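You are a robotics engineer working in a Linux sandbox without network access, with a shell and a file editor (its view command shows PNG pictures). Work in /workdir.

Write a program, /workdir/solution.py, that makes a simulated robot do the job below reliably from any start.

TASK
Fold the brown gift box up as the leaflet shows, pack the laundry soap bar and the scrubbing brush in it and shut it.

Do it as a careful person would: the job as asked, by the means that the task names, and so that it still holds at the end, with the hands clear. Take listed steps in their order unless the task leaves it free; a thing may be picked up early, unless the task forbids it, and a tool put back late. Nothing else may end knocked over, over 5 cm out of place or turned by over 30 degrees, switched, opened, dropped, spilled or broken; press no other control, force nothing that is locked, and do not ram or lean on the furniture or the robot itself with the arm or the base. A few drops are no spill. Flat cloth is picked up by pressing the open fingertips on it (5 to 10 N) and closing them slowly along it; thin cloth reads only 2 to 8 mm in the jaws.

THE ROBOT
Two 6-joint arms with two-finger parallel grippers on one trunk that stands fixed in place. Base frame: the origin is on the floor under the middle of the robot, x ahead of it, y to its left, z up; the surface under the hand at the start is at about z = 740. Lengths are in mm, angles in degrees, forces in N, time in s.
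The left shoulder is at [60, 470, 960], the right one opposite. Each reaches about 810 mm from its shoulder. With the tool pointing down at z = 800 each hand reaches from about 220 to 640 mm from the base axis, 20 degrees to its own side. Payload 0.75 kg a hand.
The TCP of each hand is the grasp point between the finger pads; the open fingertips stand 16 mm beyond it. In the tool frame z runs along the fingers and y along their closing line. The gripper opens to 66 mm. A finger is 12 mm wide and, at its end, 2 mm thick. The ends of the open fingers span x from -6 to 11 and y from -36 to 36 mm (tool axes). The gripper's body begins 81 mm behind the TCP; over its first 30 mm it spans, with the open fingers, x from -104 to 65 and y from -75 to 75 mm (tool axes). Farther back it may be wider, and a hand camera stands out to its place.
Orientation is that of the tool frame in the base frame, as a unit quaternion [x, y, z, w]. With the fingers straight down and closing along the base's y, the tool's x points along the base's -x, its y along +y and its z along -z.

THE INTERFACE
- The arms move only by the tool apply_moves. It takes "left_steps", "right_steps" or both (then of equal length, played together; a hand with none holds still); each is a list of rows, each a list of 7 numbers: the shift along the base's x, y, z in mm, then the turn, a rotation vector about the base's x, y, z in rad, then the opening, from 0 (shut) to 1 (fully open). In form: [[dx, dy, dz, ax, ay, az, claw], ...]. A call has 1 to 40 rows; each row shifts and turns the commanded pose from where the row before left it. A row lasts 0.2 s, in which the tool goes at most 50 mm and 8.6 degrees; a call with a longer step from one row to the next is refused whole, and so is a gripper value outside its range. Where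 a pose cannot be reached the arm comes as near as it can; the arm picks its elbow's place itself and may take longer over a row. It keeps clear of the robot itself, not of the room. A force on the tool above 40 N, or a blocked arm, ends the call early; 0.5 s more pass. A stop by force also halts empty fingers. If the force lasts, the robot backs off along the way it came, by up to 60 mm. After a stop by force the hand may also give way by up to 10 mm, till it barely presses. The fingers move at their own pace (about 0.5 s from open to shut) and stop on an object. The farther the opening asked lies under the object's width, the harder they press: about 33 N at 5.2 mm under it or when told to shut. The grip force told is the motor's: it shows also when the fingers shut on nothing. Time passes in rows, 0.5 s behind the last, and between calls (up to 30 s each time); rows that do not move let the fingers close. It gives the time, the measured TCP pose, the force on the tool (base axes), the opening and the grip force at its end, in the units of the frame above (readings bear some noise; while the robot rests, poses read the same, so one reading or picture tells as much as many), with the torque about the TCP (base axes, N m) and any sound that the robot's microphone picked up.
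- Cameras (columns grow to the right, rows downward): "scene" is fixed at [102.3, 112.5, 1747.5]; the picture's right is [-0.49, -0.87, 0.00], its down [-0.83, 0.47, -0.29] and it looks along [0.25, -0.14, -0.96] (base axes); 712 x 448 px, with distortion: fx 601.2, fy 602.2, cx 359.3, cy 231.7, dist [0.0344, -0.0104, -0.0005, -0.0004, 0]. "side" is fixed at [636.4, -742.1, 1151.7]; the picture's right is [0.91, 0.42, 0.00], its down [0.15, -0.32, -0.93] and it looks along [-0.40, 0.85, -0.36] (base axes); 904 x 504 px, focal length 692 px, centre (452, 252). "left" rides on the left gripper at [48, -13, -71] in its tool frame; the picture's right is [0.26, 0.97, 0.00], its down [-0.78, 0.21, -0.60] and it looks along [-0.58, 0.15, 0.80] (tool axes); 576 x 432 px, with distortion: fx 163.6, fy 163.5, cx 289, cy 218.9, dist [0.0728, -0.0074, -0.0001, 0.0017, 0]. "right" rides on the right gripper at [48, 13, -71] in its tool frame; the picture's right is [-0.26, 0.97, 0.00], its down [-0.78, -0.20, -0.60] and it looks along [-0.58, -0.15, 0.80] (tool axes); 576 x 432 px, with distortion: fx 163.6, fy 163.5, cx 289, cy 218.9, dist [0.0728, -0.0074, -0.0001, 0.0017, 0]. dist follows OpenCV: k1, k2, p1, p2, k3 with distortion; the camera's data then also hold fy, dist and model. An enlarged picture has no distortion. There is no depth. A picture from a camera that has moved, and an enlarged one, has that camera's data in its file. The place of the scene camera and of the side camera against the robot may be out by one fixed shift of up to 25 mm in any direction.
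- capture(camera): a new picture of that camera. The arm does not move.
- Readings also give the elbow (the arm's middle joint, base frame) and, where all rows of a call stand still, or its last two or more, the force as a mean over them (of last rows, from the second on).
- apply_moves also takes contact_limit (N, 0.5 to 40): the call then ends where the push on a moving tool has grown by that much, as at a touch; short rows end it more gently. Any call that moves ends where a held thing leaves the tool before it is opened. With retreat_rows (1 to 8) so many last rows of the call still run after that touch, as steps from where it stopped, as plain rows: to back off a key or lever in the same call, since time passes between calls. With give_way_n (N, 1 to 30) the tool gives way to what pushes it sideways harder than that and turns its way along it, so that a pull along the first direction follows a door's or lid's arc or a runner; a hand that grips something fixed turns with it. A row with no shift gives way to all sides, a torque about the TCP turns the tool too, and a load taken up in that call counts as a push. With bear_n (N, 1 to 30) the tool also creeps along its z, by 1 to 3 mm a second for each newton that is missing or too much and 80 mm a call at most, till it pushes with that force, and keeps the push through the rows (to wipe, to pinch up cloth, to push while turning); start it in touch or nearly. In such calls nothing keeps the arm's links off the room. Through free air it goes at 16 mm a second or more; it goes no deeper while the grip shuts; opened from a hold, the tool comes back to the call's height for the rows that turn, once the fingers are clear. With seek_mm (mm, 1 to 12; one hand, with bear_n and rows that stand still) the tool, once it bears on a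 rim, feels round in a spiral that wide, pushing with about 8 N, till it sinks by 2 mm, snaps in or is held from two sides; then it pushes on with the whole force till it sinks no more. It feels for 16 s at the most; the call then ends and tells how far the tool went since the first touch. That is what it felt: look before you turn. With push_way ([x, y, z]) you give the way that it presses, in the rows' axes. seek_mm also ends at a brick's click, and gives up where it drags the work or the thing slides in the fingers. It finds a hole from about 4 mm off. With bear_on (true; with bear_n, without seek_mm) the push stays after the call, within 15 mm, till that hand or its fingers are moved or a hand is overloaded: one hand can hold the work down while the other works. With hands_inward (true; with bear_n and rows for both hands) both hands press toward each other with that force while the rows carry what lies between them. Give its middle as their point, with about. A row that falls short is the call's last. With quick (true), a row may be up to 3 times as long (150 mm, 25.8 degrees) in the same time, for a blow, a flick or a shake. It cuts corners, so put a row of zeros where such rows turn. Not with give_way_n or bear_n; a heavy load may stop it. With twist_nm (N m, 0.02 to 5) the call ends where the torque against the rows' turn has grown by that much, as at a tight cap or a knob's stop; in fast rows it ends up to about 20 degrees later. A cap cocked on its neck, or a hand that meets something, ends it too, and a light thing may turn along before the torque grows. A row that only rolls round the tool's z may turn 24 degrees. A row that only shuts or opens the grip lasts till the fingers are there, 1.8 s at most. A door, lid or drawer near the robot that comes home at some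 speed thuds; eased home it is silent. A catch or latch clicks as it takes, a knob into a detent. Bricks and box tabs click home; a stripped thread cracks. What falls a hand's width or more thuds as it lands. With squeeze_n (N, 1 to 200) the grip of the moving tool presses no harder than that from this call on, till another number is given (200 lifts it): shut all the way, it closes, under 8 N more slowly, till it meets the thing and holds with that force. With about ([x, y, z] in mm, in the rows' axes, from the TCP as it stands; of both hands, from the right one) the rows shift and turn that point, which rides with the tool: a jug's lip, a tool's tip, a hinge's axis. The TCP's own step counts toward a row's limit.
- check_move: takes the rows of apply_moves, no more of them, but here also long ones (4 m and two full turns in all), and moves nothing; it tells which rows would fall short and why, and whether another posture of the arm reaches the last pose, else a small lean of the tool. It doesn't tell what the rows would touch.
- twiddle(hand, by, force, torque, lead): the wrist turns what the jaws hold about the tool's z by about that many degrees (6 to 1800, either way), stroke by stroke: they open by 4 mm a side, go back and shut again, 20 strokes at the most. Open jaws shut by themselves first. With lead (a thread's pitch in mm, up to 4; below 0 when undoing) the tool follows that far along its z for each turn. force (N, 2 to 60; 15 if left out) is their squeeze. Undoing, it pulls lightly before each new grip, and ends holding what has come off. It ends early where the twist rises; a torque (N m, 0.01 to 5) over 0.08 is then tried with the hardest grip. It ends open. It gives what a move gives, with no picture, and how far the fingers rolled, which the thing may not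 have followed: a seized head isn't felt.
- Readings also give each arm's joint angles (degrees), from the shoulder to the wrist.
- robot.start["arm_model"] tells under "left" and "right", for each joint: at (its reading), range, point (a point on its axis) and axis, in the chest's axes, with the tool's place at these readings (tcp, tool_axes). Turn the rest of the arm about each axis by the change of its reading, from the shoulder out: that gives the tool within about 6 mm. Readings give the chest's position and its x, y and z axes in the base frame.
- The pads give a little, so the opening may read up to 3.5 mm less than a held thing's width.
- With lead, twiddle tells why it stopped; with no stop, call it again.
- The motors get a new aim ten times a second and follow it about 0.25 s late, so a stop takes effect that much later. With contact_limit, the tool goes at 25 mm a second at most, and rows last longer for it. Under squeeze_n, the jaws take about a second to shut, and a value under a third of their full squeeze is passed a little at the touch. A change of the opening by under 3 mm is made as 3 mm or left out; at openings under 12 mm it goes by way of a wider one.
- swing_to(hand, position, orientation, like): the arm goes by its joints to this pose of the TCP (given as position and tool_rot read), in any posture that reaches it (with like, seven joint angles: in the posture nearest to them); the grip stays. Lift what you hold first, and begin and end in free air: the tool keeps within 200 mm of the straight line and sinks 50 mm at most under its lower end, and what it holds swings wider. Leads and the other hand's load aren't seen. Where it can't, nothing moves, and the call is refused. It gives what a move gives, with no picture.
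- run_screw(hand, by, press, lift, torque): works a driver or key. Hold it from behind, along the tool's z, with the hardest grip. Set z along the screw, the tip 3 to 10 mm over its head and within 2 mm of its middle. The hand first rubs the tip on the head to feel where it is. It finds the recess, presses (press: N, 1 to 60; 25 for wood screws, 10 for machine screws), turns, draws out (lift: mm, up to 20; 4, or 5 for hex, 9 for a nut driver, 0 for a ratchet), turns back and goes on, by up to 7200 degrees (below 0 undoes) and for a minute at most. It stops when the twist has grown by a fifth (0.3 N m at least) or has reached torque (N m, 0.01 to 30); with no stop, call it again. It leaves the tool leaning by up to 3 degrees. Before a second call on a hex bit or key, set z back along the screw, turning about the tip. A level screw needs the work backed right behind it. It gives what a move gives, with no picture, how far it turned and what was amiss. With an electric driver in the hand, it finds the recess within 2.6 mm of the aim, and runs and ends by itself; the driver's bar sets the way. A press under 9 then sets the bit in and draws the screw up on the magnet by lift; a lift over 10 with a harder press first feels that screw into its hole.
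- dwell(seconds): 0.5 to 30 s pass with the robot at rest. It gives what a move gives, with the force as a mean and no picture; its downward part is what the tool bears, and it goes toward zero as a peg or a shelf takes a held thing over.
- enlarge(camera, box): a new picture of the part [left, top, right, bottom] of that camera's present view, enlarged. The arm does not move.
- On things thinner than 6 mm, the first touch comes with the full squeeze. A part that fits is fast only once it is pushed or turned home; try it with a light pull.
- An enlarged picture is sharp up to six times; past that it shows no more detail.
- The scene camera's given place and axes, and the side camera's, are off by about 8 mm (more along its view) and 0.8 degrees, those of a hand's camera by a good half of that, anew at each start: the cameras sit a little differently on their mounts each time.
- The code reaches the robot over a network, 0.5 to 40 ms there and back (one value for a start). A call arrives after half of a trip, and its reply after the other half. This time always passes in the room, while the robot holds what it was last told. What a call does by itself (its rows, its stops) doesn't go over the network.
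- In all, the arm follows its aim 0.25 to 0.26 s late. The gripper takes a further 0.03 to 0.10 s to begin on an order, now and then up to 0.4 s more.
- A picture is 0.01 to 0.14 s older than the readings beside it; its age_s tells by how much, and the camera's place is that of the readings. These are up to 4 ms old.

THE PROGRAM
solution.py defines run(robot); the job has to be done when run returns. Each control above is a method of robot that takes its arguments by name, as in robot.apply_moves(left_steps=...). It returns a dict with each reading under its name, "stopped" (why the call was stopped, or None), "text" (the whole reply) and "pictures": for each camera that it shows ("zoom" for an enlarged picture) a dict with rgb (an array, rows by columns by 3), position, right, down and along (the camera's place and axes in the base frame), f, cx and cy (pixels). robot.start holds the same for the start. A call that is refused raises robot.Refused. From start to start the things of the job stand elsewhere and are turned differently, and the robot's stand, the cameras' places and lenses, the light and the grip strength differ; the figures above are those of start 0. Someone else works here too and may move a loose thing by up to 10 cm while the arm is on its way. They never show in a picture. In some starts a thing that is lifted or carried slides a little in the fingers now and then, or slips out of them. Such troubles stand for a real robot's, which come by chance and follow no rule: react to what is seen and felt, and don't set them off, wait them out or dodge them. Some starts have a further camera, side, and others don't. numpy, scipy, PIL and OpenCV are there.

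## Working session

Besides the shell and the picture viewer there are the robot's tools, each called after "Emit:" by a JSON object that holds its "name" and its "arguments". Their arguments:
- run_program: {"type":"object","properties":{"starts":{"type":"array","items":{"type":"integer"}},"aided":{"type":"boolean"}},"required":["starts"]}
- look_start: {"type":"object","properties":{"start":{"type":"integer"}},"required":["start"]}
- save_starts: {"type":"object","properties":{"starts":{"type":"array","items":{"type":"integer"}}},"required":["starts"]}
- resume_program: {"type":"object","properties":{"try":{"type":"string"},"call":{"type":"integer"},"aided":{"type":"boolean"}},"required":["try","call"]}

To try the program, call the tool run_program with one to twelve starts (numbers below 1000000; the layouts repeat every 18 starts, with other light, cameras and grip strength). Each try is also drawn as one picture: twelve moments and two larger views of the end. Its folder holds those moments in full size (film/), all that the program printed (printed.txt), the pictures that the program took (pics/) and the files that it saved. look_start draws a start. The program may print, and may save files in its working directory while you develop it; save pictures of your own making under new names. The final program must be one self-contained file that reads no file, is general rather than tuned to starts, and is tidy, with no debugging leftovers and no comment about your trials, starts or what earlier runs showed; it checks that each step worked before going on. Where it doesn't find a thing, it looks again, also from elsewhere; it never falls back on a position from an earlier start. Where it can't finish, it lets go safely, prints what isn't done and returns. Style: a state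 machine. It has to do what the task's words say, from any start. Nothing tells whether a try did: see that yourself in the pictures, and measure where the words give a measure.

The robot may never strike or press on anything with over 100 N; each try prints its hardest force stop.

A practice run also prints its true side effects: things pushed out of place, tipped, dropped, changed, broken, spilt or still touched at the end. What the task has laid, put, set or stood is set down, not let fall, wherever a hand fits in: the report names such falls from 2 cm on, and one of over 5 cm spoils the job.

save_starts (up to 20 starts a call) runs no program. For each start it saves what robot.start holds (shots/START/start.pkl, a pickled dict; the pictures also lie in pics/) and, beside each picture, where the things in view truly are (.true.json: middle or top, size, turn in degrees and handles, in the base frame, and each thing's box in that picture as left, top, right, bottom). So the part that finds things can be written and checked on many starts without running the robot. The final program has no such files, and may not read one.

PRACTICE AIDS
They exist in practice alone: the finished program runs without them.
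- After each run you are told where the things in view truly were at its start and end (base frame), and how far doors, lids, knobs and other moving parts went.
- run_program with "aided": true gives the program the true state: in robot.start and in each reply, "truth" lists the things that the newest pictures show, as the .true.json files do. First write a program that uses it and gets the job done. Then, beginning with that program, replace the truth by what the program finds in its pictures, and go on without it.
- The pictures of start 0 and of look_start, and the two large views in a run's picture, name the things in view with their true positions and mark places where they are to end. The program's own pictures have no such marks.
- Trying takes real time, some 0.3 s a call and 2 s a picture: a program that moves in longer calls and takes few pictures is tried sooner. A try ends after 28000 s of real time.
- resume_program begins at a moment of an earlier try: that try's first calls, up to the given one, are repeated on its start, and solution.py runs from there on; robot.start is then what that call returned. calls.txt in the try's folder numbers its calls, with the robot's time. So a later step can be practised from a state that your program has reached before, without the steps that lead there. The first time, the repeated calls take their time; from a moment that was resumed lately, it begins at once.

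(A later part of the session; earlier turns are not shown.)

Emit:
{"name": "run_program", "arguments": {"starts": [123,124,125,126,127,135,140,143,145,146,153,141]}}

```text
start 123: the program ran to its end; ended at 1095 s after 822 calls; force stops 0; side effects: none; picture: runs/085_start123/film.png
truly, at the start (base frame, mm): brown gift box middle [398.0, 58.0, 741.0], turned 38.0 degrees; laundry soap bar middle [357.0, -330.0, 754.0], turned 12.0 degrees; brown gift box inside top [397.0, 60.0, 743.0], turned 38.0 degrees; scrubbing brush middle [336.0, -225.0, 755.0], turned 8.0 degrees; brown gift box left side middle [303.0, -16.0, 741.0], turned to 0.0 degrees (shut 90.0, open 0.0); brown gift box back wall middle [333.0, 141.0, 741.0], turned to -0.0 degrees (shut 90.0, open 0.0); brown gift box left back ear middle [240.0, 65.0, 741.0], turned to 0.0 degrees (shut 90.0, open 0.0); brown gift box front wall middle [463.0, -24.0, 741.0], turned to -0.0 degrees (shut 90.0, open 0.0); brown gift box left front ear middle [367.0, -96.0, 741.0], turned to -0.0 degrees (shut 90.0, open 0.0); brown gift box wall top middle [483.0, -50.0, 741.0], turned to -0.0 degrees (shut 90.0, open 0.0); brown gift box right side middle [493.0, 133.0, 741.0], turned to -0.0 degrees (shut 90.0, open 0.0); brown gift box right back ear middle [429.0, 213.0, 741.0], turned to 0.0 degrees (shut 90.0, open 0.0); brown gift box inner wall middle [502.0, -74.0, 741.0], turned to -0.0 degrees (shut 90.0, open 0.0); brown gift box lid middle [271.0, 220.0, 741.0], turned to -0.0 degrees (shut 90.0, open 0.0); brown gift box left lid wing middle [184.0, 156.0, 741.0], turned to 0.0 degrees (shut 90.0, open 0.0); brown gift box right front ear middle [556.0, 52.0, 741.0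], turned to -0.0 degrees (shut 90.0, open 0.0)
truly, at the end (base frame, mm): brown gift box middle [395.0, 1.0, 741.0], turned -39.0 degrees; laundry soap bar middle [428.0, -13.0, 757.0], turned 51.0 degrees; brown gift box inside top [396.0, 2.0, 743.0], turned -39.0 degrees; scrubbing brush middle [373.0, 29.0, 758.0], turned 51.0 degrees; brown gift box wall top middle [348.0, -56.0, 799.0], turned to 90.0 degrees (shut 90.0, open 0.0); brown gift box left lid wing middle [332.0, 58.0, 773.0], turned to 95.7 degrees (shut 90.0, open 0.0); brown gift box left side middle [324.0, 59.0, 770.0], turned to 90.0 degrees (shut 90.0, open 0.0); brown gift box left back ear middle [393.0, 97.0, 770.0], turned to 89.5 degrees (shut 90.0, open 0.0); brown gift box front wall middle [346.0, -59.0, 770.0], turned to 89.5 degrees (shut 90.0, open 0.0); brown gift box inner wall middle [351.0, -53.0, 770.0], turned to 89.3 degrees (shut 90.0, open 0.0); brown gift box right front ear middle [397.0, -95.0, 770.0], turned to 89.6 degrees (shut 90.0, open 0.0); brown gift box lid flap middle [354.0, -50.0, 768.0], turned to 85.1 degrees (shut 90.0, open 0.0); brown gift box left front ear middle [300.0, -17.0, 770.0], turned to 89.6 degrees (shut 90.0, open 0.0); brown gift box lid middle [399.0, 6.0, 795.0], turned to 94.7 degrees (shut 90.0, open 0.0); brown gift box back wall middle [444.0, 61.0, 770.0], turned to 88.0 degrees (shut 90.0, open 0.0); brown gift box right lid wing middle [464.0, -49.0, 773.0], turned to 95.2 degrees (shut 90.0, open 0.0)
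truly, parts that move: brown gift box left side turns from 90 (shut) to 0 (open) degrees: 0 at the start, 0 to 161.3 on the way, 90 at the end; brown gift box back wall turns from 90 (shut) to 0 (open) degrees: -0 at the start, -1.3 to 90.5 on the way, 88 at the end; brown gift box left back ear turns from 90 (shut) to 0 (open) degrees: 0 at the start, -78.3 to 172 on the way, 89.5 at the end; brown gift box front wall turns from 90 (shut) to 0 (open) degrees: -0 at the start, -0.6 to 90.5 on the way, 89.5 at the end; brown gift box left front ear turns from 90 (shut) to 0 (open) degrees: -0 at the start, -78.3 to 172 on the way, 89.6 at the end; brown gift box wall top turns from 90 (shut) to 0 (open) degrees: -0 at the start, -0 to 97.7 on the way, 90 at the end; brown gift box right side turns from 90 (shut) to 0 (open) degrees: -0 at the start, -0 to 161.4 on the way, 89.3 at the end; brown gift box right back ear turns from 90 (shut) to 0 (open) degrees: 0 at the start, -75.3 to 172 on the way, 91.2 at the end
The box is folded, packed and shut.

start 124: the program ran to its end; ended at 1035 s after 736 calls; force stops 0; side effects: none; picture: runs/085_start124/film.png
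truly, at the start (base frame, mm): brown gift box middle [358.0, 32.0, 741.0], turned 2.0 degrees; laundry soap bar middle [393.0, -266.0, 754.0], turned 144.0 degrees; brown gift box inside top [358.0, 34.0, 743.0], turned 2.0 degrees; scrubbing brush middle [552.0, -363.0, 755.0], turned 79.0 degrees; brown gift box inner wall middle [362.0, -136.0, 741.0], turned to -0.0 degrees (shut 90.0, open 0.0); brown gift box left side middle [237.0, 29.0, 741.0], turned to -0.0 degrees (shut 90.0, open 0.0); brown gift box wall top middle [361.0, -105.0, 741.0], turned to -0.0 degrees (shut 90.0, open 0.0); brown gift box left back ear middle [235.0, 132.0, 741.0], turned to 0.0 degrees (shut 90.0, open 0.0); brown gift box back wall middle [355.0, 137.0, 741.0], turned to -0.0 degrees (shut 90.0, open 0.0); brown gift box front wall middle [360.0, -73.0, 741.0], turned to -0.0 degrees (shut 90.0, open 0.0); brown gift box left front ear middle [240.0, -74.0, 741.0], turned to -0.0 degrees (shut 90.0, open 0.0); brown gift box right front ear middle [480.0, -67.0, 741.0], turned to -0.0 degrees (shut 90.0, open 0.0); brown gift box left lid wing middle [243.0, 238.0, 741.0], turned to 0.0 degrees (shut 90.0, open 0.0); brown gift box lid middle [352.0, 237.0, 741.0], turned to 0.0 degrees (shut 90.0, open 0.0); brown gift box right side middle [478.0, 35.0, 741.0], turned to -0.0 degrees (shut 90.0, open 0.0); brown gift box right back ear middle [475.0, 138.0, 741.0], turned to 0.0 degrees (shut 90.0, open 0.0)
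truly, at the end (base frame, mm): brown gift box middle [394.0, 7.0, 741.0], turned -40.0 degrees; laundry soap bar middle [423.0, -14.0, 757.0], turned 50.0 degrees; brown gift box inside top [395.0, 9.0, 743.0], turned -40.0 degrees; scrubbing brush middle [373.0, 31.0, 758.0], turned 50.0 degrees; brown gift box wall top middle [346.0, -49.0, 798.0], turned to 92.6 degrees (shut 90.0, open 0.0); brown gift box left lid wing middle [332.0, 66.0, 773.0], turned to 94.3 degrees (shut 90.0, open 0.0); brown gift box left side middle [324.0, 67.0, 770.0], turned to 90.2 degrees (shut 90.0, open 0.0); brown gift box front wall middle [344.0, -51.0, 770.0], turned to 89.5 degrees (shut 90.0, open 0.0); brown gift box left back ear middle [394.0, 103.0, 770.0], turned to 89.5 degrees (shut 90.0, open 0.0); brown gift box inner wall middle [349.0, -46.0, 770.0], turned to 86.7 degrees (shut 90.0, open 0.0); brown gift box right front ear middle [393.0, -88.0, 769.0], turned to 89.6 degrees (shut 90.0, open 0.0); brown gift box lid flap middle [351.0, -42.0, 768.0], turned to 85.1 degrees (shut 90.0, open 0.0); brown gift box left front ear middle [299.0, -8.0, 770.0], turned to 89.6 degrees (shut 90.0, open 0.0); brown gift box lid middle [398.0, 13.0, 795.0], turned to 94.7 degrees (shut 90.0, open 0.0); brown gift box back wall middle [444.0, 66.0, 770.0], turned to 87.9 degrees (shut 90.0, open 0.0); brown gift box right lid wing middle [462.0, -45.0, 773.0], turned to 93.5 degrees (shut 90.0, open 0.0)
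truly, parts that move: brown gift box inner wall turns from 90 (shut) to 0 (open) degrees: -0 at the start, -0 to 109.4 on the way, 86.7 at the end; brown gift box left side turns from 90 (shut) to 0 (open) degrees: -0 at the start, -0 to 162.1 on the way, 90.2 at the end; brown gift box wall top turns from 90 (shut) to 0 (open) degrees: -0 at the start, -0.3 to 97.4 on the way, 92.6 at the end; brown gift box left back ear turns from 90 (shut) to 0 (open) degrees: 0 at the start, -75.4 to 172 on the way, 89.5 at the end; brown gift box back wall turns from 90 (shut) to 0 (open) degrees: -0 at the start, -1.2 to 90.5 on the way, 87.9 at the end; brown gift box front wall turns from 90 (shut) to 0 (open) degrees: -0 at the start, -0.1 to 90.6 on the way, 89.5 at the end; brown gift box left front ear turns from 90 (shut) to 0 (open) degrees: -0 at the start, -75.4 to 172 on the way, 89.6 at the end; brown gift box right front ear turns from 90 (shut) to 0 (open) degrees: -0 at the start, -68.5 to 172 on the way, 89.6 at the end
The box is folded, packed and shut.

start 125: the program ran to its end; ended at 1131 s after 841 calls; force stops 0; side effects: none; picture: runs/085_start125/film.png
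truly, at the start (base frame, mm): brown gift box middle [349.0, 199.0, 741.0], turned 74.0 degrees; laundry soap bar middle [448.0, -23.0, 754.0], turned -142.0 degrees; brown gift box inside top [348.0, 199.0, 743.0], turned 74.0 degrees; scrubbing brush middle [604.0, -97.0, 755.0], turned -167.0 degrees; brown gift box right side middle [383.0, 314.0, 741.0], turned to -0.0 degrees (shut 90.0, open 0.0); brown gift box back wall middle [248.0, 228.0, 741.0], turned to -0.0 degrees (shut 90.0, open 0.0); brown gift box front wall middle [451.0, 169.0, 741.0], turned to -0.0 degrees (shut 90.0, open 0.0); brown gift box right back ear middle [284.0, 342.0, 741.0], turned to 0.0 degrees (shut 90.0, open 0.0); brown gift box left side middle [316.0, 83.0, 741.0], turned to 0.0 degrees (shut 90.0, open 0.0); brown gift box right front ear middle [481.0, 286.0, 741.0], turned to -0.0 degrees (shut 90.0, open 0.0); brown gift box wall top middle [481.0, 161.0, 741.0], turned to -0.0 degrees (shut 90.0, open 0.0); brown gift box left back ear middle [218.0, 112.0, 741.0], turned to 0.0 degrees (shut 90.0, open 0.0); brown gift box inner wall middle [511.0, 152.0, 741.0], turned to -0.0 degrees (shut 90.0, open 0.0); brown gift box left front ear middle [415.0, 55.0, 741.0], turned to -0.0 degrees (shut 90.0, open 0.0); brown gift box lid middle [152.0, 256.0, 741.0], turned to -0.0 degrees (shut 90.0, open 0.0); brown gift box right lid wing middle [179.0, 361.0, 741.0], turned to 0.0 degrees (shut 90.0, open 0.0)
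truly, at the end (base frame, mm): brown gift box middle [377.0, 53.0, 741.0], turned 180.0 degrees; laundry soap bar middle [348.0, 49.0, 757.0], turned -92.0 degrees; scrubbing brush middle [414.0, 44.0, 758.0], turned -89.0 degrees; brown gift box right back ear middle [314.0, -20.0, 770.0], turned to 89.5 degrees (shut 90.0, open 0.0); brown gift box wall top middle [377.0, 126.0, 798.0], turned to 92.1 degrees (shut 90.0, open 0.0); brown gift box right front ear middle [315.0, 127.0, 770.0], turned to 89.6 degrees (shut 90.0, open 0.0); brown gift box back wall middle [376.0, -25.0, 770.0], turned to 87.9 degrees (shut 90.0, open 0.0); brown gift box right lid wing middle [290.0, 49.0, 773.0], turned to 91.7 degrees (shut 90.0, open 0.0); brown gift box lid middle [377.0, 46.0, 795.0], turned to 94.7 degrees (shut 90.0, open 0.0); brown gift box right side middle [285.0, 54.0, 770.0], turned to 90.1 degrees (shut 90.0, open 0.0); brown gift box front wall middle [377.0, 130.0, 770.0], turned to 89.5 degrees (shut 90.0, open 0.0); brown gift box inner wall middle [377.0, 123.0, 770.0], turned to 87.1 degrees (shut 90.0, open 0.0); brown gift box lid flap middle [377.0, 118.0, 768.0], turned to 85.1 degrees (shut 90.0, open 0.0); brown gift box left back ear middle [438.0, -21.0, 770.0], turned to 89.5 degrees (shut 90.0, open 0.0); brown gift box left front ear middle [439.0, 126.0, 770.0], turned to 89.6 degrees (shut 90.0, open 0.0); brown gift box left lid wing middle [462.0, 48.0, 773.0], turned to 95.4 degrees (shut 90.0, open 0.0)
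truly, parts that move: brown gift box right side turns from 90 (shut) to 0 (open) degrees: -0 at the start, -0 to 161.3 on the way, 90.1 at the end; brown gift box back wall turns from 90 (shut) to 0 (open) degrees: -0 at the start, -1.3 to 90.5 on the way, 87.9 at the end; brown gift box front wall turns from 90 (shut) to 0 (open) degrees: -0 at the start, -0.1 to 90.5 on the way, 89.5 at the end; brown gift box right back ear turns from 90 (shut) to 0 (open) degrees: 0 at the start, -78.2 to 172 on the way, 89.5 at the end; brown gift box left side turns from 90 (shut) to 0 (open) degrees: 0 at the start, 0 to 161.2 on the way, 90.9 at the end; brown gift box right front ear turns from 90 (shut) to 0 (open) degrees: -0 at the start, -78.2 to 172 on the way, 89.6 at the end; brown gift box wall top turns from 90 (shut) to 0 (open) degrees: -0 at the start, -0 to 96.7 on the way, 92.1 at the end; brown gift box left back ear turns from 90 (shut) to 0 (open) degrees: 0 at the start, -78.2 to 172 on the way, 89.5 at the end
The box is folded, packed and shut.

start 126: the program ran to its end; ended at 1072 s after 780 calls; force stops 0; side effects: none; picture: runs/085_start126/film.png
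truly, at the start (base frame, mm): brown gift box middle [335.0, 76.0, 741.0], turned -25.0 degrees; laundry soap bar middle [299.0, -271.0, 754.0], turned 88.0 degrees; brown gift box inside top [335.0, 78.0, 743.0], turned -25.0 degrees; scrubbing brush middle [428.0, -247.0, 755.0], turned -18.0 degrees; brown gift box right front ear middle [399.0, -68.0, 741.0], turned to -0.0 degrees (shut 90.0, open 0.0); brown gift box inner wall middle [263.0, -76.0, 741.0], turned to -0.0 degrees (shut 90.0, open 0.0); brown gift box wall top middle [276.0, -48.0, 741.0], turned to -0.0 degrees (shut 90.0, open 0.0); brown gift box left side middle [226.0, 128.0, 741.0], turned to -0.0 degrees (shut 90.0, open 0.0); brown gift box front wall middle [290.0, -19.0, 741.0], turned to -0.0 degrees (shut 90.0, open 0.0); brown gift box left front ear middle [182.0, 35.0, 741.0], turned to -0.0 degrees (shut 90.0, open 0.0); brown gift box back wall middle [380.0, 172.0, 741.0], turned to -0.0 degrees (shut 90.0, open 0.0); brown gift box left back ear middle [270.0, 220.0, 741.0], turned to 0.0 degrees (shut 90.0, open 0.0); brown gift box right side middle [443.0, 25.0, 741.0], turned to -0.0 degrees (shut 90.0, open 0.0); brown gift box right back ear middle [487.0, 118.0, 741.0], turned to 0.0 degrees (shut 90.0, open 0.0); brown gift box lid middle [422.0, 262.0, 741.0], turned to 0.0 degrees (shut 90.0, open 0.0); brown gift box left lid wing middle [325.0, 311.0, 741.0], turned to 0.0 degrees (shut 90.0, open 0.0)
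truly, at the end (base frame, mm): brown gift box middle [329.0, -22.0, 741.0], turned -27.0 degrees; laundry soap bar middle [366.0, -24.0, 757.0], turned -116.0 degrees; brown gift box inside top [330.0, -21.0, 743.0], turned -27.0 degrees; scrubbing brush middle [304.0, 4.0, 758.0], turned -116.0 degrees; brown gift box wall top middle [296.0, -88.0, 799.0], turned to 88.2 degrees (shut 90.0, open 0.0); brown gift box left back ear middle [307.0, 71.0, 769.0], turned to 89.5 degrees (shut 90.0, open 0.0); brown gift box left lid wing middle [254.0, 21.0, 773.0], turned to 92.2 degrees (shut 90.0, open 0.0); brown gift box left side middle [248.0, 19.0, 770.0], turned to 91.2 degrees (shut 90.0, open 0.0); brown gift box front wall middle [294.0, -91.0, 770.0], turned to 89.5 degrees (shut 90.0, open 0.0); brown gift box inner wall middle [298.0, -84.0, 771.0], turned to 91.1 degrees (shut 90.0, open 0.0); brown gift box left front ear middle [241.0, -60.0, 769.0], turned to 89.6 degrees (shut 90.0, open 0.0); brown gift box lid flap middle [300.0, -80.0, 768.0], turned to 85.1 degrees (shut 90.0, open 0.0); brown gift box right front ear middle [352.0, -116.0, 770.0], turned to 89.6 degrees (shut 90.0, open 0.0); brown gift box lid middle [332.0, -16.0, 795.0], turned to 94.7 degrees (shut 90.0, open 0.0); brown gift box back wall middle [364.0, 47.0, 770.0], turned to 87.9 degrees (shut 90.0, open 0.0); brown gift box right lid wing middle [407.0, -56.0, 773.0], turned to 95.2 degrees (shut 90.0, open 0.0)
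truly, parts that move: brown gift box right front ear turns from 90 (shut) to 0 (open) degrees: -0 at the start, -65.1 to 172 on the way, 89.6 at the end; brown gift box inner wall turns from 90 (shut) to 0 (open) degrees: -0 at the start, -0 to 110.6 on the way, 91.1 at the end; brown gift box wall top turns from 90 (shut) to 0 (open) degrees: -0 at the start, -0.5 to 98.1 on the way, 88.2 at the end; brown gift box left side turns from 90 (shut) to 0 (open) degrees: -0 at the start, -0 to 161.3 on the way, 91.2 at the end; brown gift box front wall turns from 90 (shut) to 0 (open) degrees: -0 at the start, -0.2 to 90.6 on the way, 89.5 at the end; brown gift box left front ear turns from 90 (shut) to 0 (open) degrees: -0 at the start, -78.5 to 172 on the way, 89.6 at the end; brown gift box back wall turns from 90 (shut) to 0 (open) degrees: -0 at the start, -1.9 to 90.5 on the way, 87.9 at the end; brown gift box left back ear turns from 90 (shut) to 0 (open) degrees: 0 at the start, -78.5 to 172 on the way, 89.5 at the end
The box is folded, packed and shut.

start 127: the program ran to its end; ended at 1098 s after 816 calls; force stops 0; side effects: none; picture: runs/085_start127/film.png
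truly, at the start (base frame, mm): brown gift box middle [353.0, 105.0, 741.0], turned 32.0 degrees; laundry soap bar middle [486.0, -139.0, 754.0], turned 98.0 degrees; brown gift box inside top [352.0, 107.0, 743.0], turned 32.0 degrees; scrubbing brush middle [595.0, -108.0, 755.0], turned -58.0 degrees; brown gift box back wall middle [297.0, 195.0, 741.0], turned to -0.0 degrees (shut 90.0, open 0.0); brown gift box left back ear middle [196.0, 129.0, 741.0], turned to 0.0 degrees (shut 90.0, open 0.0); brown gift box left side middle [251.0, 42.0, 741.0], turned to -0.0 degrees (shut 90.0, open 0.0); brown gift box right back ear middle [400.0, 256.0, 741.0], turned to 0.0 degrees (shut 90.0, open 0.0); brown gift box right side middle [455.0, 169.0, 741.0], turned to -0.0 degrees (shut 90.0, open 0.0); brown gift box lid middle [244.0, 280.0, 741.0], turned to 0.0 degrees (shut 90.0, open 0.0); brown gift box front wall middle [408.0, 16.0, 741.0], turned to -0.0 degrees (shut 90.0, open 0.0); brown gift box left lid wing middle [150.0, 225.0, 741.0], turned to 0.0 degrees (shut 90.0, open 0.0); brown gift box wall top middle [425.0, -11.0, 741.0], turned to -0.0 degrees (shut 90.0, open 0.0); brown gift box left front ear middle [305.0, -45.0, 741.0], turned to -0.0 degrees (shut 90.0, open 0.0); brown gift box right lid wing middle [334.0, 340.0, 741.0], turned to 0.0 degrees (shut 90.0, open 0.0); brown gift box right front ear middle [509.0, 82.0, 741.0], turned to -0.0 degrees (shut 90.0, open 0.0)
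truly, at the end (base frame, mm): brown gift box middle [447.0, 4.0, 741.0], turned 173.0 degrees; laundry soap bar middle [421.0, 11.0, 757.0], turned 82.0 degrees; brown gift box inside top [447.0, 2.0, 743.0], turned 173.0 degrees; scrubbing brush middle [487.0, -5.0, 758.0], turned -98.0 degrees; brown gift box right back ear middle [376.0, -60.0, 770.0], turned to 89.8 degrees (shut 90.0, open 0.0); brown gift box right front ear middle [395.0, 85.0, 770.0], turned to 89.6 degrees (shut 90.0, open 0.0); brown gift box back wall middle [437.0, -73.0, 770.0], turned to 87.9 degrees (shut 90.0, open 0.0); brown gift box wall top middle [456.0, 77.0, 798.0], turned to 91.8 degrees (shut 90.0, open 0.0); brown gift box right lid wing middle [361.0, 11.0, 774.0], turned to 91.9 degrees (shut 90.0, open 0.0); brown gift box lid middle [446.0, -3.0, 796.0], turned to 94.2 degrees (shut 90.0, open 0.0); brown gift box right side middle [356.0, 16.0, 770.0], turned to 89.7 degrees (shut 90.0, open 0.0); brown gift box front wall middle [457.0, 80.0, 770.0], turned to 89.5 degrees (shut 90.0, open 0.0); brown gift box inner wall middle [456.0, 73.0, 770.0], turned to 87.5 degrees (shut 90.0, open 0.0); brown gift box lid flap middle [455.0, 69.0, 769.0], turned to 85.6 degrees (shut 90.0, open 0.0); brown gift box left back ear middle [498.0, -77.0, 769.0], turned to 89.6 degrees (shut 90.0, open 0.0); brown gift box left front ear middle [517.0, 69.0, 769.0], turned to 89.6 degrees (shut 90.0, open 0.0)
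truly, parts that move: brown gift box back wall turns from 90 (shut) to 0 (open) degrees: -0 at the start, -1.4 to 90.5 on the way, 87.9 at the end; brown gift box left back ear turns from 90 (shut) to 0 (open) degrees: 0 at the start, -77.7 to 172 on the way, 89.6 at the end; brown gift box left side turns from 90 (shut) to 0 (open) degrees: -0 at the start, -0 to 161.1 on the way, 91.2 at the end; brown gift box right back ear turns from 90 (shut) to 0 (open) degrees: 0 at the start, -78.9 to 172 on the way, 89.8 at the end; brown gift box right side turns from 90 (shut) to 0 (open) degrees: -0 at the start, -0 to 161.6 on the way, 89.7 at the end; brown gift box lid turns from 90 (shut) to 0 (open) degrees: 0 at the start, -3.2 to 94.2 on the way, 94.2 at the end; brown gift box front wall turns from 90 (shut) to 0 (open) degrees: -0 at the start, -0.1 to 90.5 on the way, 89.5 at the end; brown gift box left lid wing turns from 90 (shut) to 0 (open) degrees: 0 at the start, 0 to 172 on the way, 91.6 at the end
The box is folded, packed and shut.

start 135: the program ran to its end; ended at 1113 s after 823 calls; force stops 0; side effects: none; picture: runs/085_start135/film.png
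truly, at the start (base frame, mm): brown gift box middle [405.0, 123.0, 741.0], turned 78.0 degrees; laundry soap bar middle [567.0, -108.0, 754.0], turned -90.0 degrees; brown gift box inside top [403.0, 124.0, 743.0], turned 78.0 degrees; scrubbing brush middle [696.0, -181.0, 755.0], turned 119.0 degrees; brown gift box right back ear middle [330.0, 262.0, 741.0], turned to 0.0 degrees (shut 90.0, open 0.0); brown gift box back wall middle [302.0, 146.0, 741.0], turned to -0.0 degrees (shut 90.0, open 0.0); brown gift box right side middle [431.0, 241.0, 741.0], turned to -0.0 degrees (shut 90.0, open 0.0); brown gift box right lid wing middle [224.0, 274.0, 741.0], turned to 0.0 degrees (shut 90.0, open 0.0); brown gift box lid middle [204.0, 167.0, 741.0], turned to -0.0 degrees (shut 90.0, open 0.0); brown gift box right front ear middle [531.0, 219.0, 741.0], turned to -0.0 degrees (shut 90.0, open 0.0); brown gift box front wall middle [508.0, 101.0, 741.0], turned to -0.0 degrees (shut 90.0, open 0.0); brown gift box left back ear middle [279.0, 28.0, 741.0], turned to 0.0 degrees (shut 90.0, open 0.0); brown gift box left side middle [379.0, 6.0, 741.0], turned to 0.0 degrees (shut 90.0, open 0.0); brown gift box wall top middle [539.0, 94.0, 741.0], turned to -0.0 degrees (shut 90.0, open 0.0); brown gift box left lid wing middle [178.0, 62.0, 741.0], turned to 0.0 degrees (shut 90.0, open 0.0); brown gift box inner wall middle [570.0, 87.0, 741.0], turned to -0.0 degrees (shut 90.0, open 0.0)
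truly, at the end (base frame, mm): brown gift box middle [369.0, 80.0, 741.0], turned -173.0 degrees; laundry soap bar middle [337.0, 75.0, 757.0], turned -87.0 degrees; brown gift box inside top [369.0, 78.0, 743.0], turned -173.0 degrees; scrubbing brush middle [409.0, 84.0, 758.0], turned 97.0 degrees; brown gift box right back ear middle [316.0, -1.0, 770.0], turned to 89.9 degrees (shut 90.0, open 0.0); brown gift box wall top middle [360.0, 153.0, 798.0], turned to 91.2 degrees (shut 90.0, open 0.0); brown gift box right front ear middle [298.0, 145.0, 770.0], turned to 89.6 degrees (shut 90.0, open 0.0); brown gift box back wall middle [378.0, 2.0, 770.0], turned to 88.0 degrees (shut 90.0, open 0.0); brown gift box right lid wing middle [284.0, 65.0, 773.0], turned to 92.0 degrees (shut 90.0, open 0.0); brown gift box front wall middle [360.0, 156.0, 770.0], turned to 89.5 degrees (shut 90.0, open 0.0); brown gift box right side middle [278.0, 69.0, 770.0], turned to 89.7 degrees (shut 90.0, open 0.0); brown gift box inner wall middle [361.0, 149.0, 770.0], turned to 88.1 degrees (shut 90.0, open 0.0); brown gift box lid middle [370.0, 73.0, 795.0], turned to 94.6 degrees (shut 90.0, open 0.0); brown gift box lid flap middle [361.0, 144.0, 768.0], turned to 85.2 degrees (shut 90.0, open 0.0); brown gift box left back ear middle [439.0, 14.0, 770.0], turned to 89.9 degrees (shut 90.0, open 0.0); brown gift box left front ear middle [422.0, 160.0, 770.0], turned to 89.6 degrees (shut 90.0, open 0.0)
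truly, parts that move: brown gift box right back ear turns from 90 (shut) to 0 (open) degrees: 0 at the start, -78.4 to 172 on the way, 89.9 at the end; brown gift box back wall turns from 90 (shut) to 0 (open) degrees: -0 at the start, -2.9 to 90.5 on the way, 88 at the end; brown gift box right side turns from 90 (shut) to 0 (open) degrees: -0 at the start, -0 to 161.3 on the way, 89.7 at the end; brown gift box right lid wing turns from 90 (shut) to 0 (open) degrees: 0 at the start, 0 to 172 on the way, 92 at the end; brown gift box lid turns from 90 (shut) to 0 (open) degrees: -0 at the start, -5.2 to 94.6 on the way, 94.6 at the end; brown gift box right front ear turns from 90 (shut) to 0 (open) degrees: -0 at the start, -78.4 to 172 on the way, 89.6 at the end; brown gift box front wall turns from 90 (shut) to 0 (open) degrees: -0 at the start, -0.1 to 90.5 on the way, 89.5 at the end; brown gift box left back ear turns from 90 (shut) to 0 (open) degrees: 0 at the start, -75.1 to 170.6 on the way, 89.9 at the end
The box is folded, packed and shut.

start 140: the program ran to its end; ended at 1232 s after 865 calls; force stops 2, the hardest at 40 N; side effects: none; picture: runs/085_start140/film.png
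truly, at the start (base frame, mm): brown gift box middle [313.0, 175.0, 741.0], turned 18.0 degrees; laundry soap bar middle [611.0, -104.0, 754.0], turned 79.0 degrees; brown gift box inside top [313.0, 177.0, 743.0], turned 18.0 degrees; scrubbing brush middle [538.0, 77.0, 755.0], turned 39.0 degrees; brown gift box right side middle [428.0, 212.0, 741.0], turned to -0.0 degrees (shut 90.0, open 0.0); brown gift box back wall middle [281.0, 275.0, 741.0], turned to -0.0 degrees (shut 90.0, open 0.0); brown gift box right back ear middle [396.0, 310.0, 741.0], turned to 0.0 degrees (shut 90.0, open 0.0); brown gift box front wall middle [346.0, 75.0, 741.0], turned to -0.0 degrees (shut 90.0, open 0.0); brown gift box right front ear middle [459.0, 115.0, 741.0], turned to -0.0 degrees (shut 90.0, open 0.0); brown gift box left side middle [199.0, 138.0, 741.0], turned to 0.0 degrees (shut 90.0, open 0.0); brown gift box wall top middle [356.0, 45.0, 741.0], turned to -0.0 degrees (shut 90.0, open 0.0); brown gift box lid middle [250.0, 371.0, 741.0], turned to 0.0 degrees (shut 90.0, open 0.0); brown gift box right lid wing middle [352.0, 407.0, 741.0], turned to 0.0 degrees (shut 90.0, open 0.0); brown gift box left back ear middle [167.0, 236.0, 741.0], turned to 0.0 degrees (shut 90.0, open 0.0); brown gift box inner wall middle [365.0, 15.0, 741.0], turned to -0.0 degrees (shut 90.0, open 0.0); brown gift box left front ear middle [231.0, 41.0, 741.0], turned to -0.0 degrees (shut 90.0, open 0.0)
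truly, at the end (base frame, mm): brown gift box middle [388.0, 63.0, 741.0], turned -18.0 degrees; laundry soap bar middle [426.0, 60.0, 757.0], turned 74.0 degrees; brown gift box inside top [389.0, 65.0, 743.0], turned -18.0 degrees; scrubbing brush middle [366.0, 81.0, 758.0], turned -108.0 degrees; brown gift box left lid wing middle [358.0, 256.0, 808.0], turned to 86.6 degrees (shut 90.0, open 0.0); brown gift box wall top middle [366.0, -7.0, 799.0], turned to 79.6 degrees (shut 90.0, open 0.0); brown gift box lid flap middle [461.0, 289.0, 862.0], turned to 52.5 degrees (shut 90.0, open 0.0); brown gift box left front ear middle [306.0, 12.0, 770.0], turned to 89.6 degrees (shut 90.0, open 0.0); brown gift box front wall middle [365.0, -10.0, 770.0], turned to 89.6 degrees (shut 90.0, open 0.0); brown gift box inner wall middle [367.0, -3.0, 772.0], turned to 99.6 degrees (shut 90.0, open 0.0); brown gift box left back ear middle [353.0, 159.0, 770.0], turned to 76.7 degrees (shut 90.0, open 0.0); brown gift box right front ear middle [425.0, -26.0, 770.0], turned to 89.6 degrees (shut 90.0, open 0.0); brown gift box lid middle [446.0, 241.0, 790.0], turned to 42.1 degrees (shut 90.0, open 0.0); brown gift box left side middle [301.0, 91.0, 770.0], turned to 89.1 degrees (shut 90.0, open 0.0); brown gift box back wall middle [421.0, 163.0, 742.0], turned to 0.1 degrees (shut 90.0, open 0.0); brown gift box right side middle [475.0, 35.0, 770.0], turned to 89.7 degrees (shut 90.0, open 0.0)
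truly, parts that move: brown gift box right side turns from 90 (shut) to 0 (open) degrees: -0 at the start, -0 to 150.6 on the way, 89.7 at the end; brown gift box back wall turns from 90 (shut) to 0 (open) degrees: -0 at the start, -1.3 to 15.5 on the way, 0.1 at the end; brown gift box right back ear turns from 90 (shut) to 0 (open) degrees: 0 at the start, -33.6 to 172 on the way, 92.5 at the end; brown gift box front wall turns from 90 (shut) to 0 (open) degrees: -0 at the start, -0.1 to 90.5 on the way, 89.6 at the end; brown gift box right front ear turns from 90 (shut) to 0 (open) degrees: -0 at the start, -33.3 to 172 on the way, 89.6 at the end; brown gift box left side turns from 90 (shut) to 0 (open) degrees: 0 at the start, 0 to 160.8 on the way, 89.1 at the end; brown gift box wall top turns from 90 (shut) to 0 (open) degrees: -0 at the start, -0 to 97.9 on the way, 79.6 at the end; brown gift box lid turns from 90 (shut) to 0 (open) degrees: 0 at the start, -1.4 to 91.6 on the way, 42.1 at the end
Not done: shut the lid; see that the lid stays shut. Last trouble: no place on the table suits the next step

start 143: the program ran to its end; ended at 1316 s after 986 calls; force stops 0; side effects: none; picture: runs/085_start143/film.png
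truly, at the start (base frame, mm): brown gift box middle [349.0, 199.0, 741.0], turned 74.0 degrees; laundry soap bar middle [448.0, -23.0, 754.0], turned -142.0 degrees; brown gift box inside top [348.0, 199.0, 743.0], turned 74.0 degrees; scrubbing brush middle [604.0, -97.0, 755.0], turned -167.0 degrees; brown gift box right side middle [383.0, 314.0, 741.0], turned to -0.0 degrees (shut 90.0, open 0.0); brown gift box right front ear middle [481.0, 286.0, 741.0], turned to -0.0 degrees (shut 90.0, open 0.0); brown gift box front wall middle [451.0, 169.0, 741.0], turned to -0.0 degrees (shut 90.0, open 0.0); brown gift box wall top middle [481.0, 161.0, 741.0], turned to -0.0 degrees (shut 90.0, open 0.0); brown gift box inner wall middle [511.0, 152.0, 741.0], turned to -0.0 degrees (shut 90.0, open 0.0); brown gift box right back ear middle [284.0, 342.0, 741.0], turned to 0.0 degrees (shut 90.0, open 0.0); brown gift box back wall middle [248.0, 228.0, 741.0], turned to -0.0 degrees (shut 90.0, open 0.0); brown gift box left side middle [316.0, 83.0, 741.0], turned to 0.0 degrees (shut 90.0, open 0.0); brown gift box left front ear middle [415.0, 55.0, 741.0], turned to -0.0 degrees (shut 90.0, open 0.0); brown gift box left back ear middle [218.0, 112.0, 741.0], turned to 0.0 degrees (shut 90.0, open 0.0); leaflet middle [496.0, 563.0, 873.0], turned -43.0 degrees; brown gift box right lid wing middle [179.0, 361.0, 741.0], turned to 0.0 degrees (shut 90.0, open 0.0)
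truly, at the end (base frame, mm): brown gift box middle [409.0, 32.0, 741.0], turned -21.0 degrees; laundry soap bar middle [447.0, 23.0, 757.0], turned -110.0 degrees; scrubbing brush middle [384.0, 48.0, 758.0], turned -112.0 degrees; brown gift box wall top middle [383.0, -36.0, 798.0], turned to 91.3 degrees (shut 90.0, open 0.0); brown gift box left back ear middle [379.0, 123.0, 769.0], turned to 89.5 degrees (shut 90.0, open 0.0); brown gift box left lid wing middle [330.0, 68.0, 773.0], turned to 91.4 degrees (shut 90.0, open 0.0); brown gift box left side middle [325.0, 65.0, 770.0], turned to 91.3 degrees (shut 90.0, open 0.0); brown gift box left front ear middle [326.0, -14.0, 769.0], turned to 89.6 degrees (shut 90.0, open 0.0); brown gift box front wall middle [382.0, -39.0, 770.0], turned to 89.5 degrees (shut 90.0, open 0.0); brown gift box inner wall middle [384.0, -33.0, 770.0], turned to 88.0 degrees (shut 90.0, open 0.0); brown gift box lid flap middle [386.0, -28.0, 768.0], turned to 85.1 degrees (shut 90.0, open 0.0); brown gift box lid middle [412.0, 39.0, 795.0], turned to 94.7 degrees (shut 90.0, open 0.0); brown gift box back wall middle [437.0, 105.0, 770.0], turned to 87.9 degrees (shut 90.0, open 0.0); brown gift box right front ear middle [440.0, -58.0, 769.0], turned to 89.6 degrees (shut 90.0, open 0.0); brown gift box right back ear middle [493.0, 79.0, 769.0], turned to 89.5 degrees (shut 90.0, open 0.0); brown gift box right lid wing middle [491.0, 6.0, 773.0], turned to 94.1 degrees (shut 90.0, open 0.0)
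truly, parts that move: brown gift box right side turns from 90 (shut) to 0 (open) degrees: -0 at the start, -0 to 161.3 on the way, 91.3 at the end; brown gift box right front ear turns from 90 (shut) to 0 (open) degrees: -0 at the start, -78.4 to 172 on the way, 89.6 at the end; brown gift box front wall turns from 90 (shut) to 0 (open) degrees: -0 at the start, -0.1 to 90.5 on the way, 89.5 at the end; brown gift box wall top turns from 90 (shut) to 0 (open) degrees: -0 at the start, -0 to 97.4 on the way, 91.3 at the end; brown gift box inner wall turns from 90 (shut) to 0 (open) degrees: -0 at the start, -0 to 110.4 on the way, 88 at the end; brown gift box right back ear turns from 90 (shut) to 0 (open) degrees: 0 at the start, -78.4 to 172 on the way, 89.5 at the end; brown gift box back wall turns from 90 (shut) to 0 (open) degrees: -0 at the start, -1.3 to 90.5 on the way, 87.9 at the end; brown gift box left side turns from 90 (shut) to 0 (open) degrees: 0 at the start, 0 to 161.3 on the way, 91.3 at the end
The box is folded, packed and shut.

start 145: the program ran to its end; ended at 1103 s after 816 calls; force stops 0; side effects: none; picture: runs/085_start145/film.png
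truly, at the start (base frame, mm): brown gift box middle [353.0, 105.0, 741.0], turned 32.0 degrees; laundry soap bar middle [486.0, -139.0, 754.0], turned 98.0 degrees; brown gift box inside top [352.0, 107.0, 743.0], turned 32.0 degrees; scrubbing brush middle [595.0, -108.0, 755.0], turned -58.0 degrees; brown gift box inner wall middle [442.0, -38.0, 741.0], turned to -0.0 degrees (shut 90.0, open 0.0); brown gift box left front ear middle [305.0, -45.0, 741.0], turned to -0.0 degrees (shut 90.0, open 0.0); brown gift box wall top middle [425.0, -11.0, 741.0], turned to -0.0 degrees (shut 90.0, open 0.0); brown gift box front wall middle [408.0, 16.0, 741.0], turned to -0.0 degrees (shut 90.0, open 0.0); brown gift box back wall middle [297.0, 195.0, 741.0], turned to -0.0 degrees (shut 90.0, open 0.0); brown gift box left side middle [251.0, 42.0, 741.0], turned to -0.0 degrees (shut 90.0, open 0.0); brown gift box left back ear middle [196.0, 129.0, 741.0], turned to 0.0 degrees (shut 90.0, open 0.0); brown gift box right side middle [455.0, 169.0, 741.0], turned to -0.0 degrees (shut 90.0, open 0.0); brown gift box right back ear middle [400.0, 256.0, 741.0], turned to 0.0 degrees (shut 90.0, open 0.0); brown gift box lid middle [244.0, 280.0, 741.0], turned to 0.0 degrees (shut 90.0, open 0.0); brown gift box right front ear middle [509.0, 82.0, 741.0], turned to -0.0 degrees (shut 90.0, open 0.0); brown gift box left lid wing middle [150.0, 225.0, 741.0], turned to 0.0 degrees (shut 90.0, open 0.0)
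truly, at the end (base frame, mm): brown gift box middle [381.0, 63.0, 741.0], turned 171.0 degrees; laundry soap bar middle [350.0, 59.0, 757.0], turned 78.0 degrees; brown gift box inside top [380.0, 62.0, 743.0], turned 171.0 degrees; scrubbing brush middle [415.0, 50.0, 758.0], turned -99.0 degrees; brown gift box right back ear middle [308.0, 1.0, 770.0], turned to 89.6 degrees (shut 90.0, open 0.0); brown gift box back wall middle [368.0, -13.0, 770.0], turned to 87.9 degrees (shut 90.0, open 0.0); brown gift box right front ear middle [331.0, 146.0, 770.0], turned to 89.6 degrees (shut 90.0, open 0.0); brown gift box wall top middle [392.0, 136.0, 798.0], turned to 91.3 degrees (shut 90.0, open 0.0); brown gift box lid middle [379.0, 56.0, 796.0], turned to 94.0 degrees (shut 90.0, open 0.0); brown gift box right lid wing middle [295.0, 73.0, 774.0], turned to 91.3 degrees (shut 90.0, open 0.0); brown gift box right side middle [290.0, 78.0, 770.0], turned to 90.1 degrees (shut 90.0, open 0.0); brown gift box front wall middle [393.0, 139.0, 770.0], turned to 89.5 degrees (shut 90.0, open 0.0); brown gift box left back ear middle [430.0, -19.0, 770.0], turned to 89.5 degrees (shut 90.0, open 0.0); brown gift box inner wall middle [392.0, 132.0, 770.0], turned to 88.0 degrees (shut 90.0, open 0.0); brown gift box lid flap middle [391.0, 128.0, 770.0], turned to 85.8 degrees (shut 90.0, open 0.0); brown gift box left front ear middle [454.0, 126.0, 770.0], turned to 89.6 degrees (shut 90.0, open 0.0)
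truly, parts that move: brown gift box inner wall turns from 90 (shut) to 0 (open) degrees: -0 at the start, -0.1 to 109.8 on the way, 88 at the end; brown gift box left front ear turns from 90 (shut) to 0 (open) degrees: -0 at the start, -73.4 to 172 on the way, 89.6 at the end; brown gift box wall top turns from 90 (shut) to 0 (open) degrees: -0 at the start, -0 to 98 on the way, 91.3 at the end; brown gift box front wall turns from 90 (shut) to 0 (open) degrees: -0 at the start, -0.1 to 90.5 on the way, 89.5 at the end; brown gift box back wall turns from 90 (shut) to 0 (open) degrees: -0 at the start, -1.1 to 90.5 on the way, 87.9 at the end; brown gift box left side turns from 90 (shut) to 0 (open) degrees: -0 at the start, -0 to 160 on the way, 90 at the end; brown gift box left back ear turns from 90 (shut) to 0 (open) degrees: 0 at the start, -73.3 to 172 on the way, 89.5 at the end; brown gift box right side turns from 90 (shut) to 0 (open) degrees: -0 at the start, -0 to 161.3 on the way, 90.1 at the end
The box is folded, packed and shut.

start 146: the program ran to its end; ended at 1183 s after 862 calls; force stops 1, the hardest at 48 N; side effects: none; picture: runs/085_start146/film.png
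truly, at the start (base frame, mm): brown gift box middle [441.0, 229.0, 741.0], turned 59.0 degrees; laundry soap bar middle [592.0, -75.0, 754.0], turned 164.0 degrees; brown gift box inside top [439.0, 230.0, 743.0], turned 59.0 degrees; scrubbing brush middle [432.0, -23.0, 755.0], turned -107.0 degrees; brown gift box right side middle [503.0, 332.0, 741.0], turned to -0.0 degrees (shut 90.0, open 0.0); brown gift box right back ear middle [414.0, 385.0, 741.0], turned to 0.0 degrees (shut 90.0, open 0.0); brown gift box back wall middle [350.0, 283.0, 741.0], turned to -0.0 degrees (shut 90.0, open 0.0); leaflet middle [576.0, 490.0, 873.0], turned -43.0 degrees; brown gift box right front ear middle [590.0, 280.0, 741.0], turned to -0.0 degrees (shut 90.0, open 0.0); brown gift box front wall middle [531.0, 175.0, 741.0], turned to -0.0 degrees (shut 90.0, open 0.0); brown gift box right lid wing middle [318.0, 430.0, 741.0], turned to 0.0 degrees (shut 90.0, open 0.0); brown gift box lid middle [265.0, 335.0, 741.0], turned to 0.0 degrees (shut 90.0, open 0.0); brown gift box wall top middle [558.0, 159.0, 741.0], turned to -0.0 degrees (shut 90.0, open 0.0); brown gift box left side middle [379.0, 126.0, 741.0], turned to 0.0 degrees (shut 90.0, open 0.0); brown gift box left back ear middle [291.0, 179.0, 741.0], turned to 0.0 degrees (shut 90.0, open 0.0); brown gift box inner wall middle [585.0, 143.0, 741.0], turned to -0.0 degrees (shut 90.0, open 0.0)
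truly, at the end (base frame, mm): brown gift box middle [416.0, 43.0, 741.0], turned -22.0 degrees; laundry soap bar middle [452.0, 34.0, 757.0], turned -113.0 degrees; scrubbing brush middle [390.0, 65.0, 758.0], turned -116.0 degrees; brown gift box wall top middle [388.0, -25.0, 799.0], turned to 90.1 degrees (shut 90.0, open 0.0); brown gift box left back ear middle [387.0, 135.0, 770.0], turned to 89.5 degrees (shut 90.0, open 0.0); brown gift box left lid wing middle [338.0, 80.0, 773.0], turned to 92.5 degrees (shut 90.0, open 0.0); brown gift box left side middle [332.0, 78.0, 770.0], turned to 90.3 degrees (shut 90.0, open 0.0); brown gift box left front ear middle [331.0, -1.0, 770.0], turned to 89.6 degrees (shut 90.0, open 0.0); brown gift box front wall middle [387.0, -28.0, 770.0], turned to 89.5 degrees (shut 90.0, open 0.0); brown gift box inner wall middle [390.0, -21.0, 770.0], turned to 89.2 degrees (shut 90.0, open 0.0); brown gift box lid flap middle [391.0, -17.0, 768.0], turned to 85.1 degrees (shut 90.0, open 0.0); brown gift box lid middle [419.0, 50.0, 795.0], turned to 94.7 degrees (shut 90.0, open 0.0); brown gift box back wall middle [445.0, 115.0, 770.0], turned to 87.9 degrees (shut 90.0, open 0.0); brown gift box right front ear middle [446.0, -48.0, 770.0], turned to 89.6 degrees (shut 90.0, open 0.0); brown gift box right back ear middle [501.0, 88.0, 770.0], turned to 89.5 degrees (shut 90.0, open 0.0); brown gift box right lid wing middle [497.0, 15.0, 773.0], turned to 93.9 degrees (shut 90.0, open 0.0)
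truly, parts that move: brown gift box right side turns from 90 (shut) to 0 (open) degrees: -0 at the start, -0 to 160.9 on the way, 89.4 at the end; brown gift box right back ear turns from 90 (shut) to 0 (open) degrees: 0 at the start, -76.7 to 172 on the way, 89.5 at the end; brown gift box back wall turns from 90 (shut) to 0 (open) degrees: -0 at the start, -6.3 to 90.6 on the way, 87.9 at the end; brown gift box right front ear turns from 90 (shut) to 0 (open) degrees: -0 at the start, -76.7 to 172 on the way, 89.6 at the end; brown gift box front wall turns from 90 (shut) to 0 (open) degrees: -0 at the start, -0.1 to 90.5 on the way, 89.5 at the end; brown gift box right lid wing turns from 90 (shut) to 0 (open) degrees: 0 at the start, 0 to 172 on the way, 93.9 at the end; brown gift box lid turns from 90 (shut) to 0 (open) degrees: 0 at the start, -1 to 94.7 on the way, 94.7 at the end; brown gift box wall top turns from 90 (shut) to 0 (open) degrees: -0 at the start, -0 to 98.1 on the way, 90.1 at the end
The box is folded, packed and shut.

start 153: the program ran to its end; ended at 1315 s after 980 calls; force stops 1, the hardest at 40 N; side effects: none; picture: runs/085_start153/film.png
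truly, at the start (base frame, mm): brown gift box middle [405.0, 123.0, 741.0], turned 78.0 degrees; laundry soap bar middle [567.0, -108.0, 754.0], turned -90.0 degrees; brown gift box inside top [403.0, 124.0, 743.0], turned 78.0 degrees; scrubbing brush middle [696.0, -181.0, 755.0], turned 119.0 degrees; brown gift box back wall middle [302.0, 146.0, 741.0], turned to -0.0 degrees (shut 90.0, open 0.0); brown gift box lid middle [204.0, 167.0, 741.0], turned to -0.0 degrees (shut 90.0, open 0.0); brown gift box right back ear middle [330.0, 262.0, 741.0], turned to 0.0 degrees (shut 90.0, open 0.0); brown gift box left back ear middle [279.0, 28.0, 741.0], turned to 0.0 degrees (shut 90.0, open 0.0); brown gift box right side middle [431.0, 241.0, 741.0], turned to -0.0 degrees (shut 90.0, open 0.0); brown gift box left side middle [379.0, 6.0, 741.0], turned to 0.0 degrees (shut 90.0, open 0.0); brown gift box right lid wing middle [224.0, 274.0, 741.0], turned to 0.0 degrees (shut 90.0, open 0.0); brown gift box left lid wing middle [178.0, 62.0, 741.0], turned to 0.0 degrees (shut 90.0, open 0.0); brown gift box front wall middle [508.0, 101.0, 741.0], turned to -0.0 degrees (shut 90.0, open 0.0); brown gift box lid flap middle [111.0, 188.0, 741.0], turned to 0.0 degrees (shut 90.0, open 0.0); brown gift box right front ear middle [531.0, 219.0, 741.0], turned to -0.0 degrees (shut 90.0, open 0.0); brown gift box wall top middle [539.0, 94.0, 741.0], turned to -0.0 degrees (shut 90.0, open 0.0)
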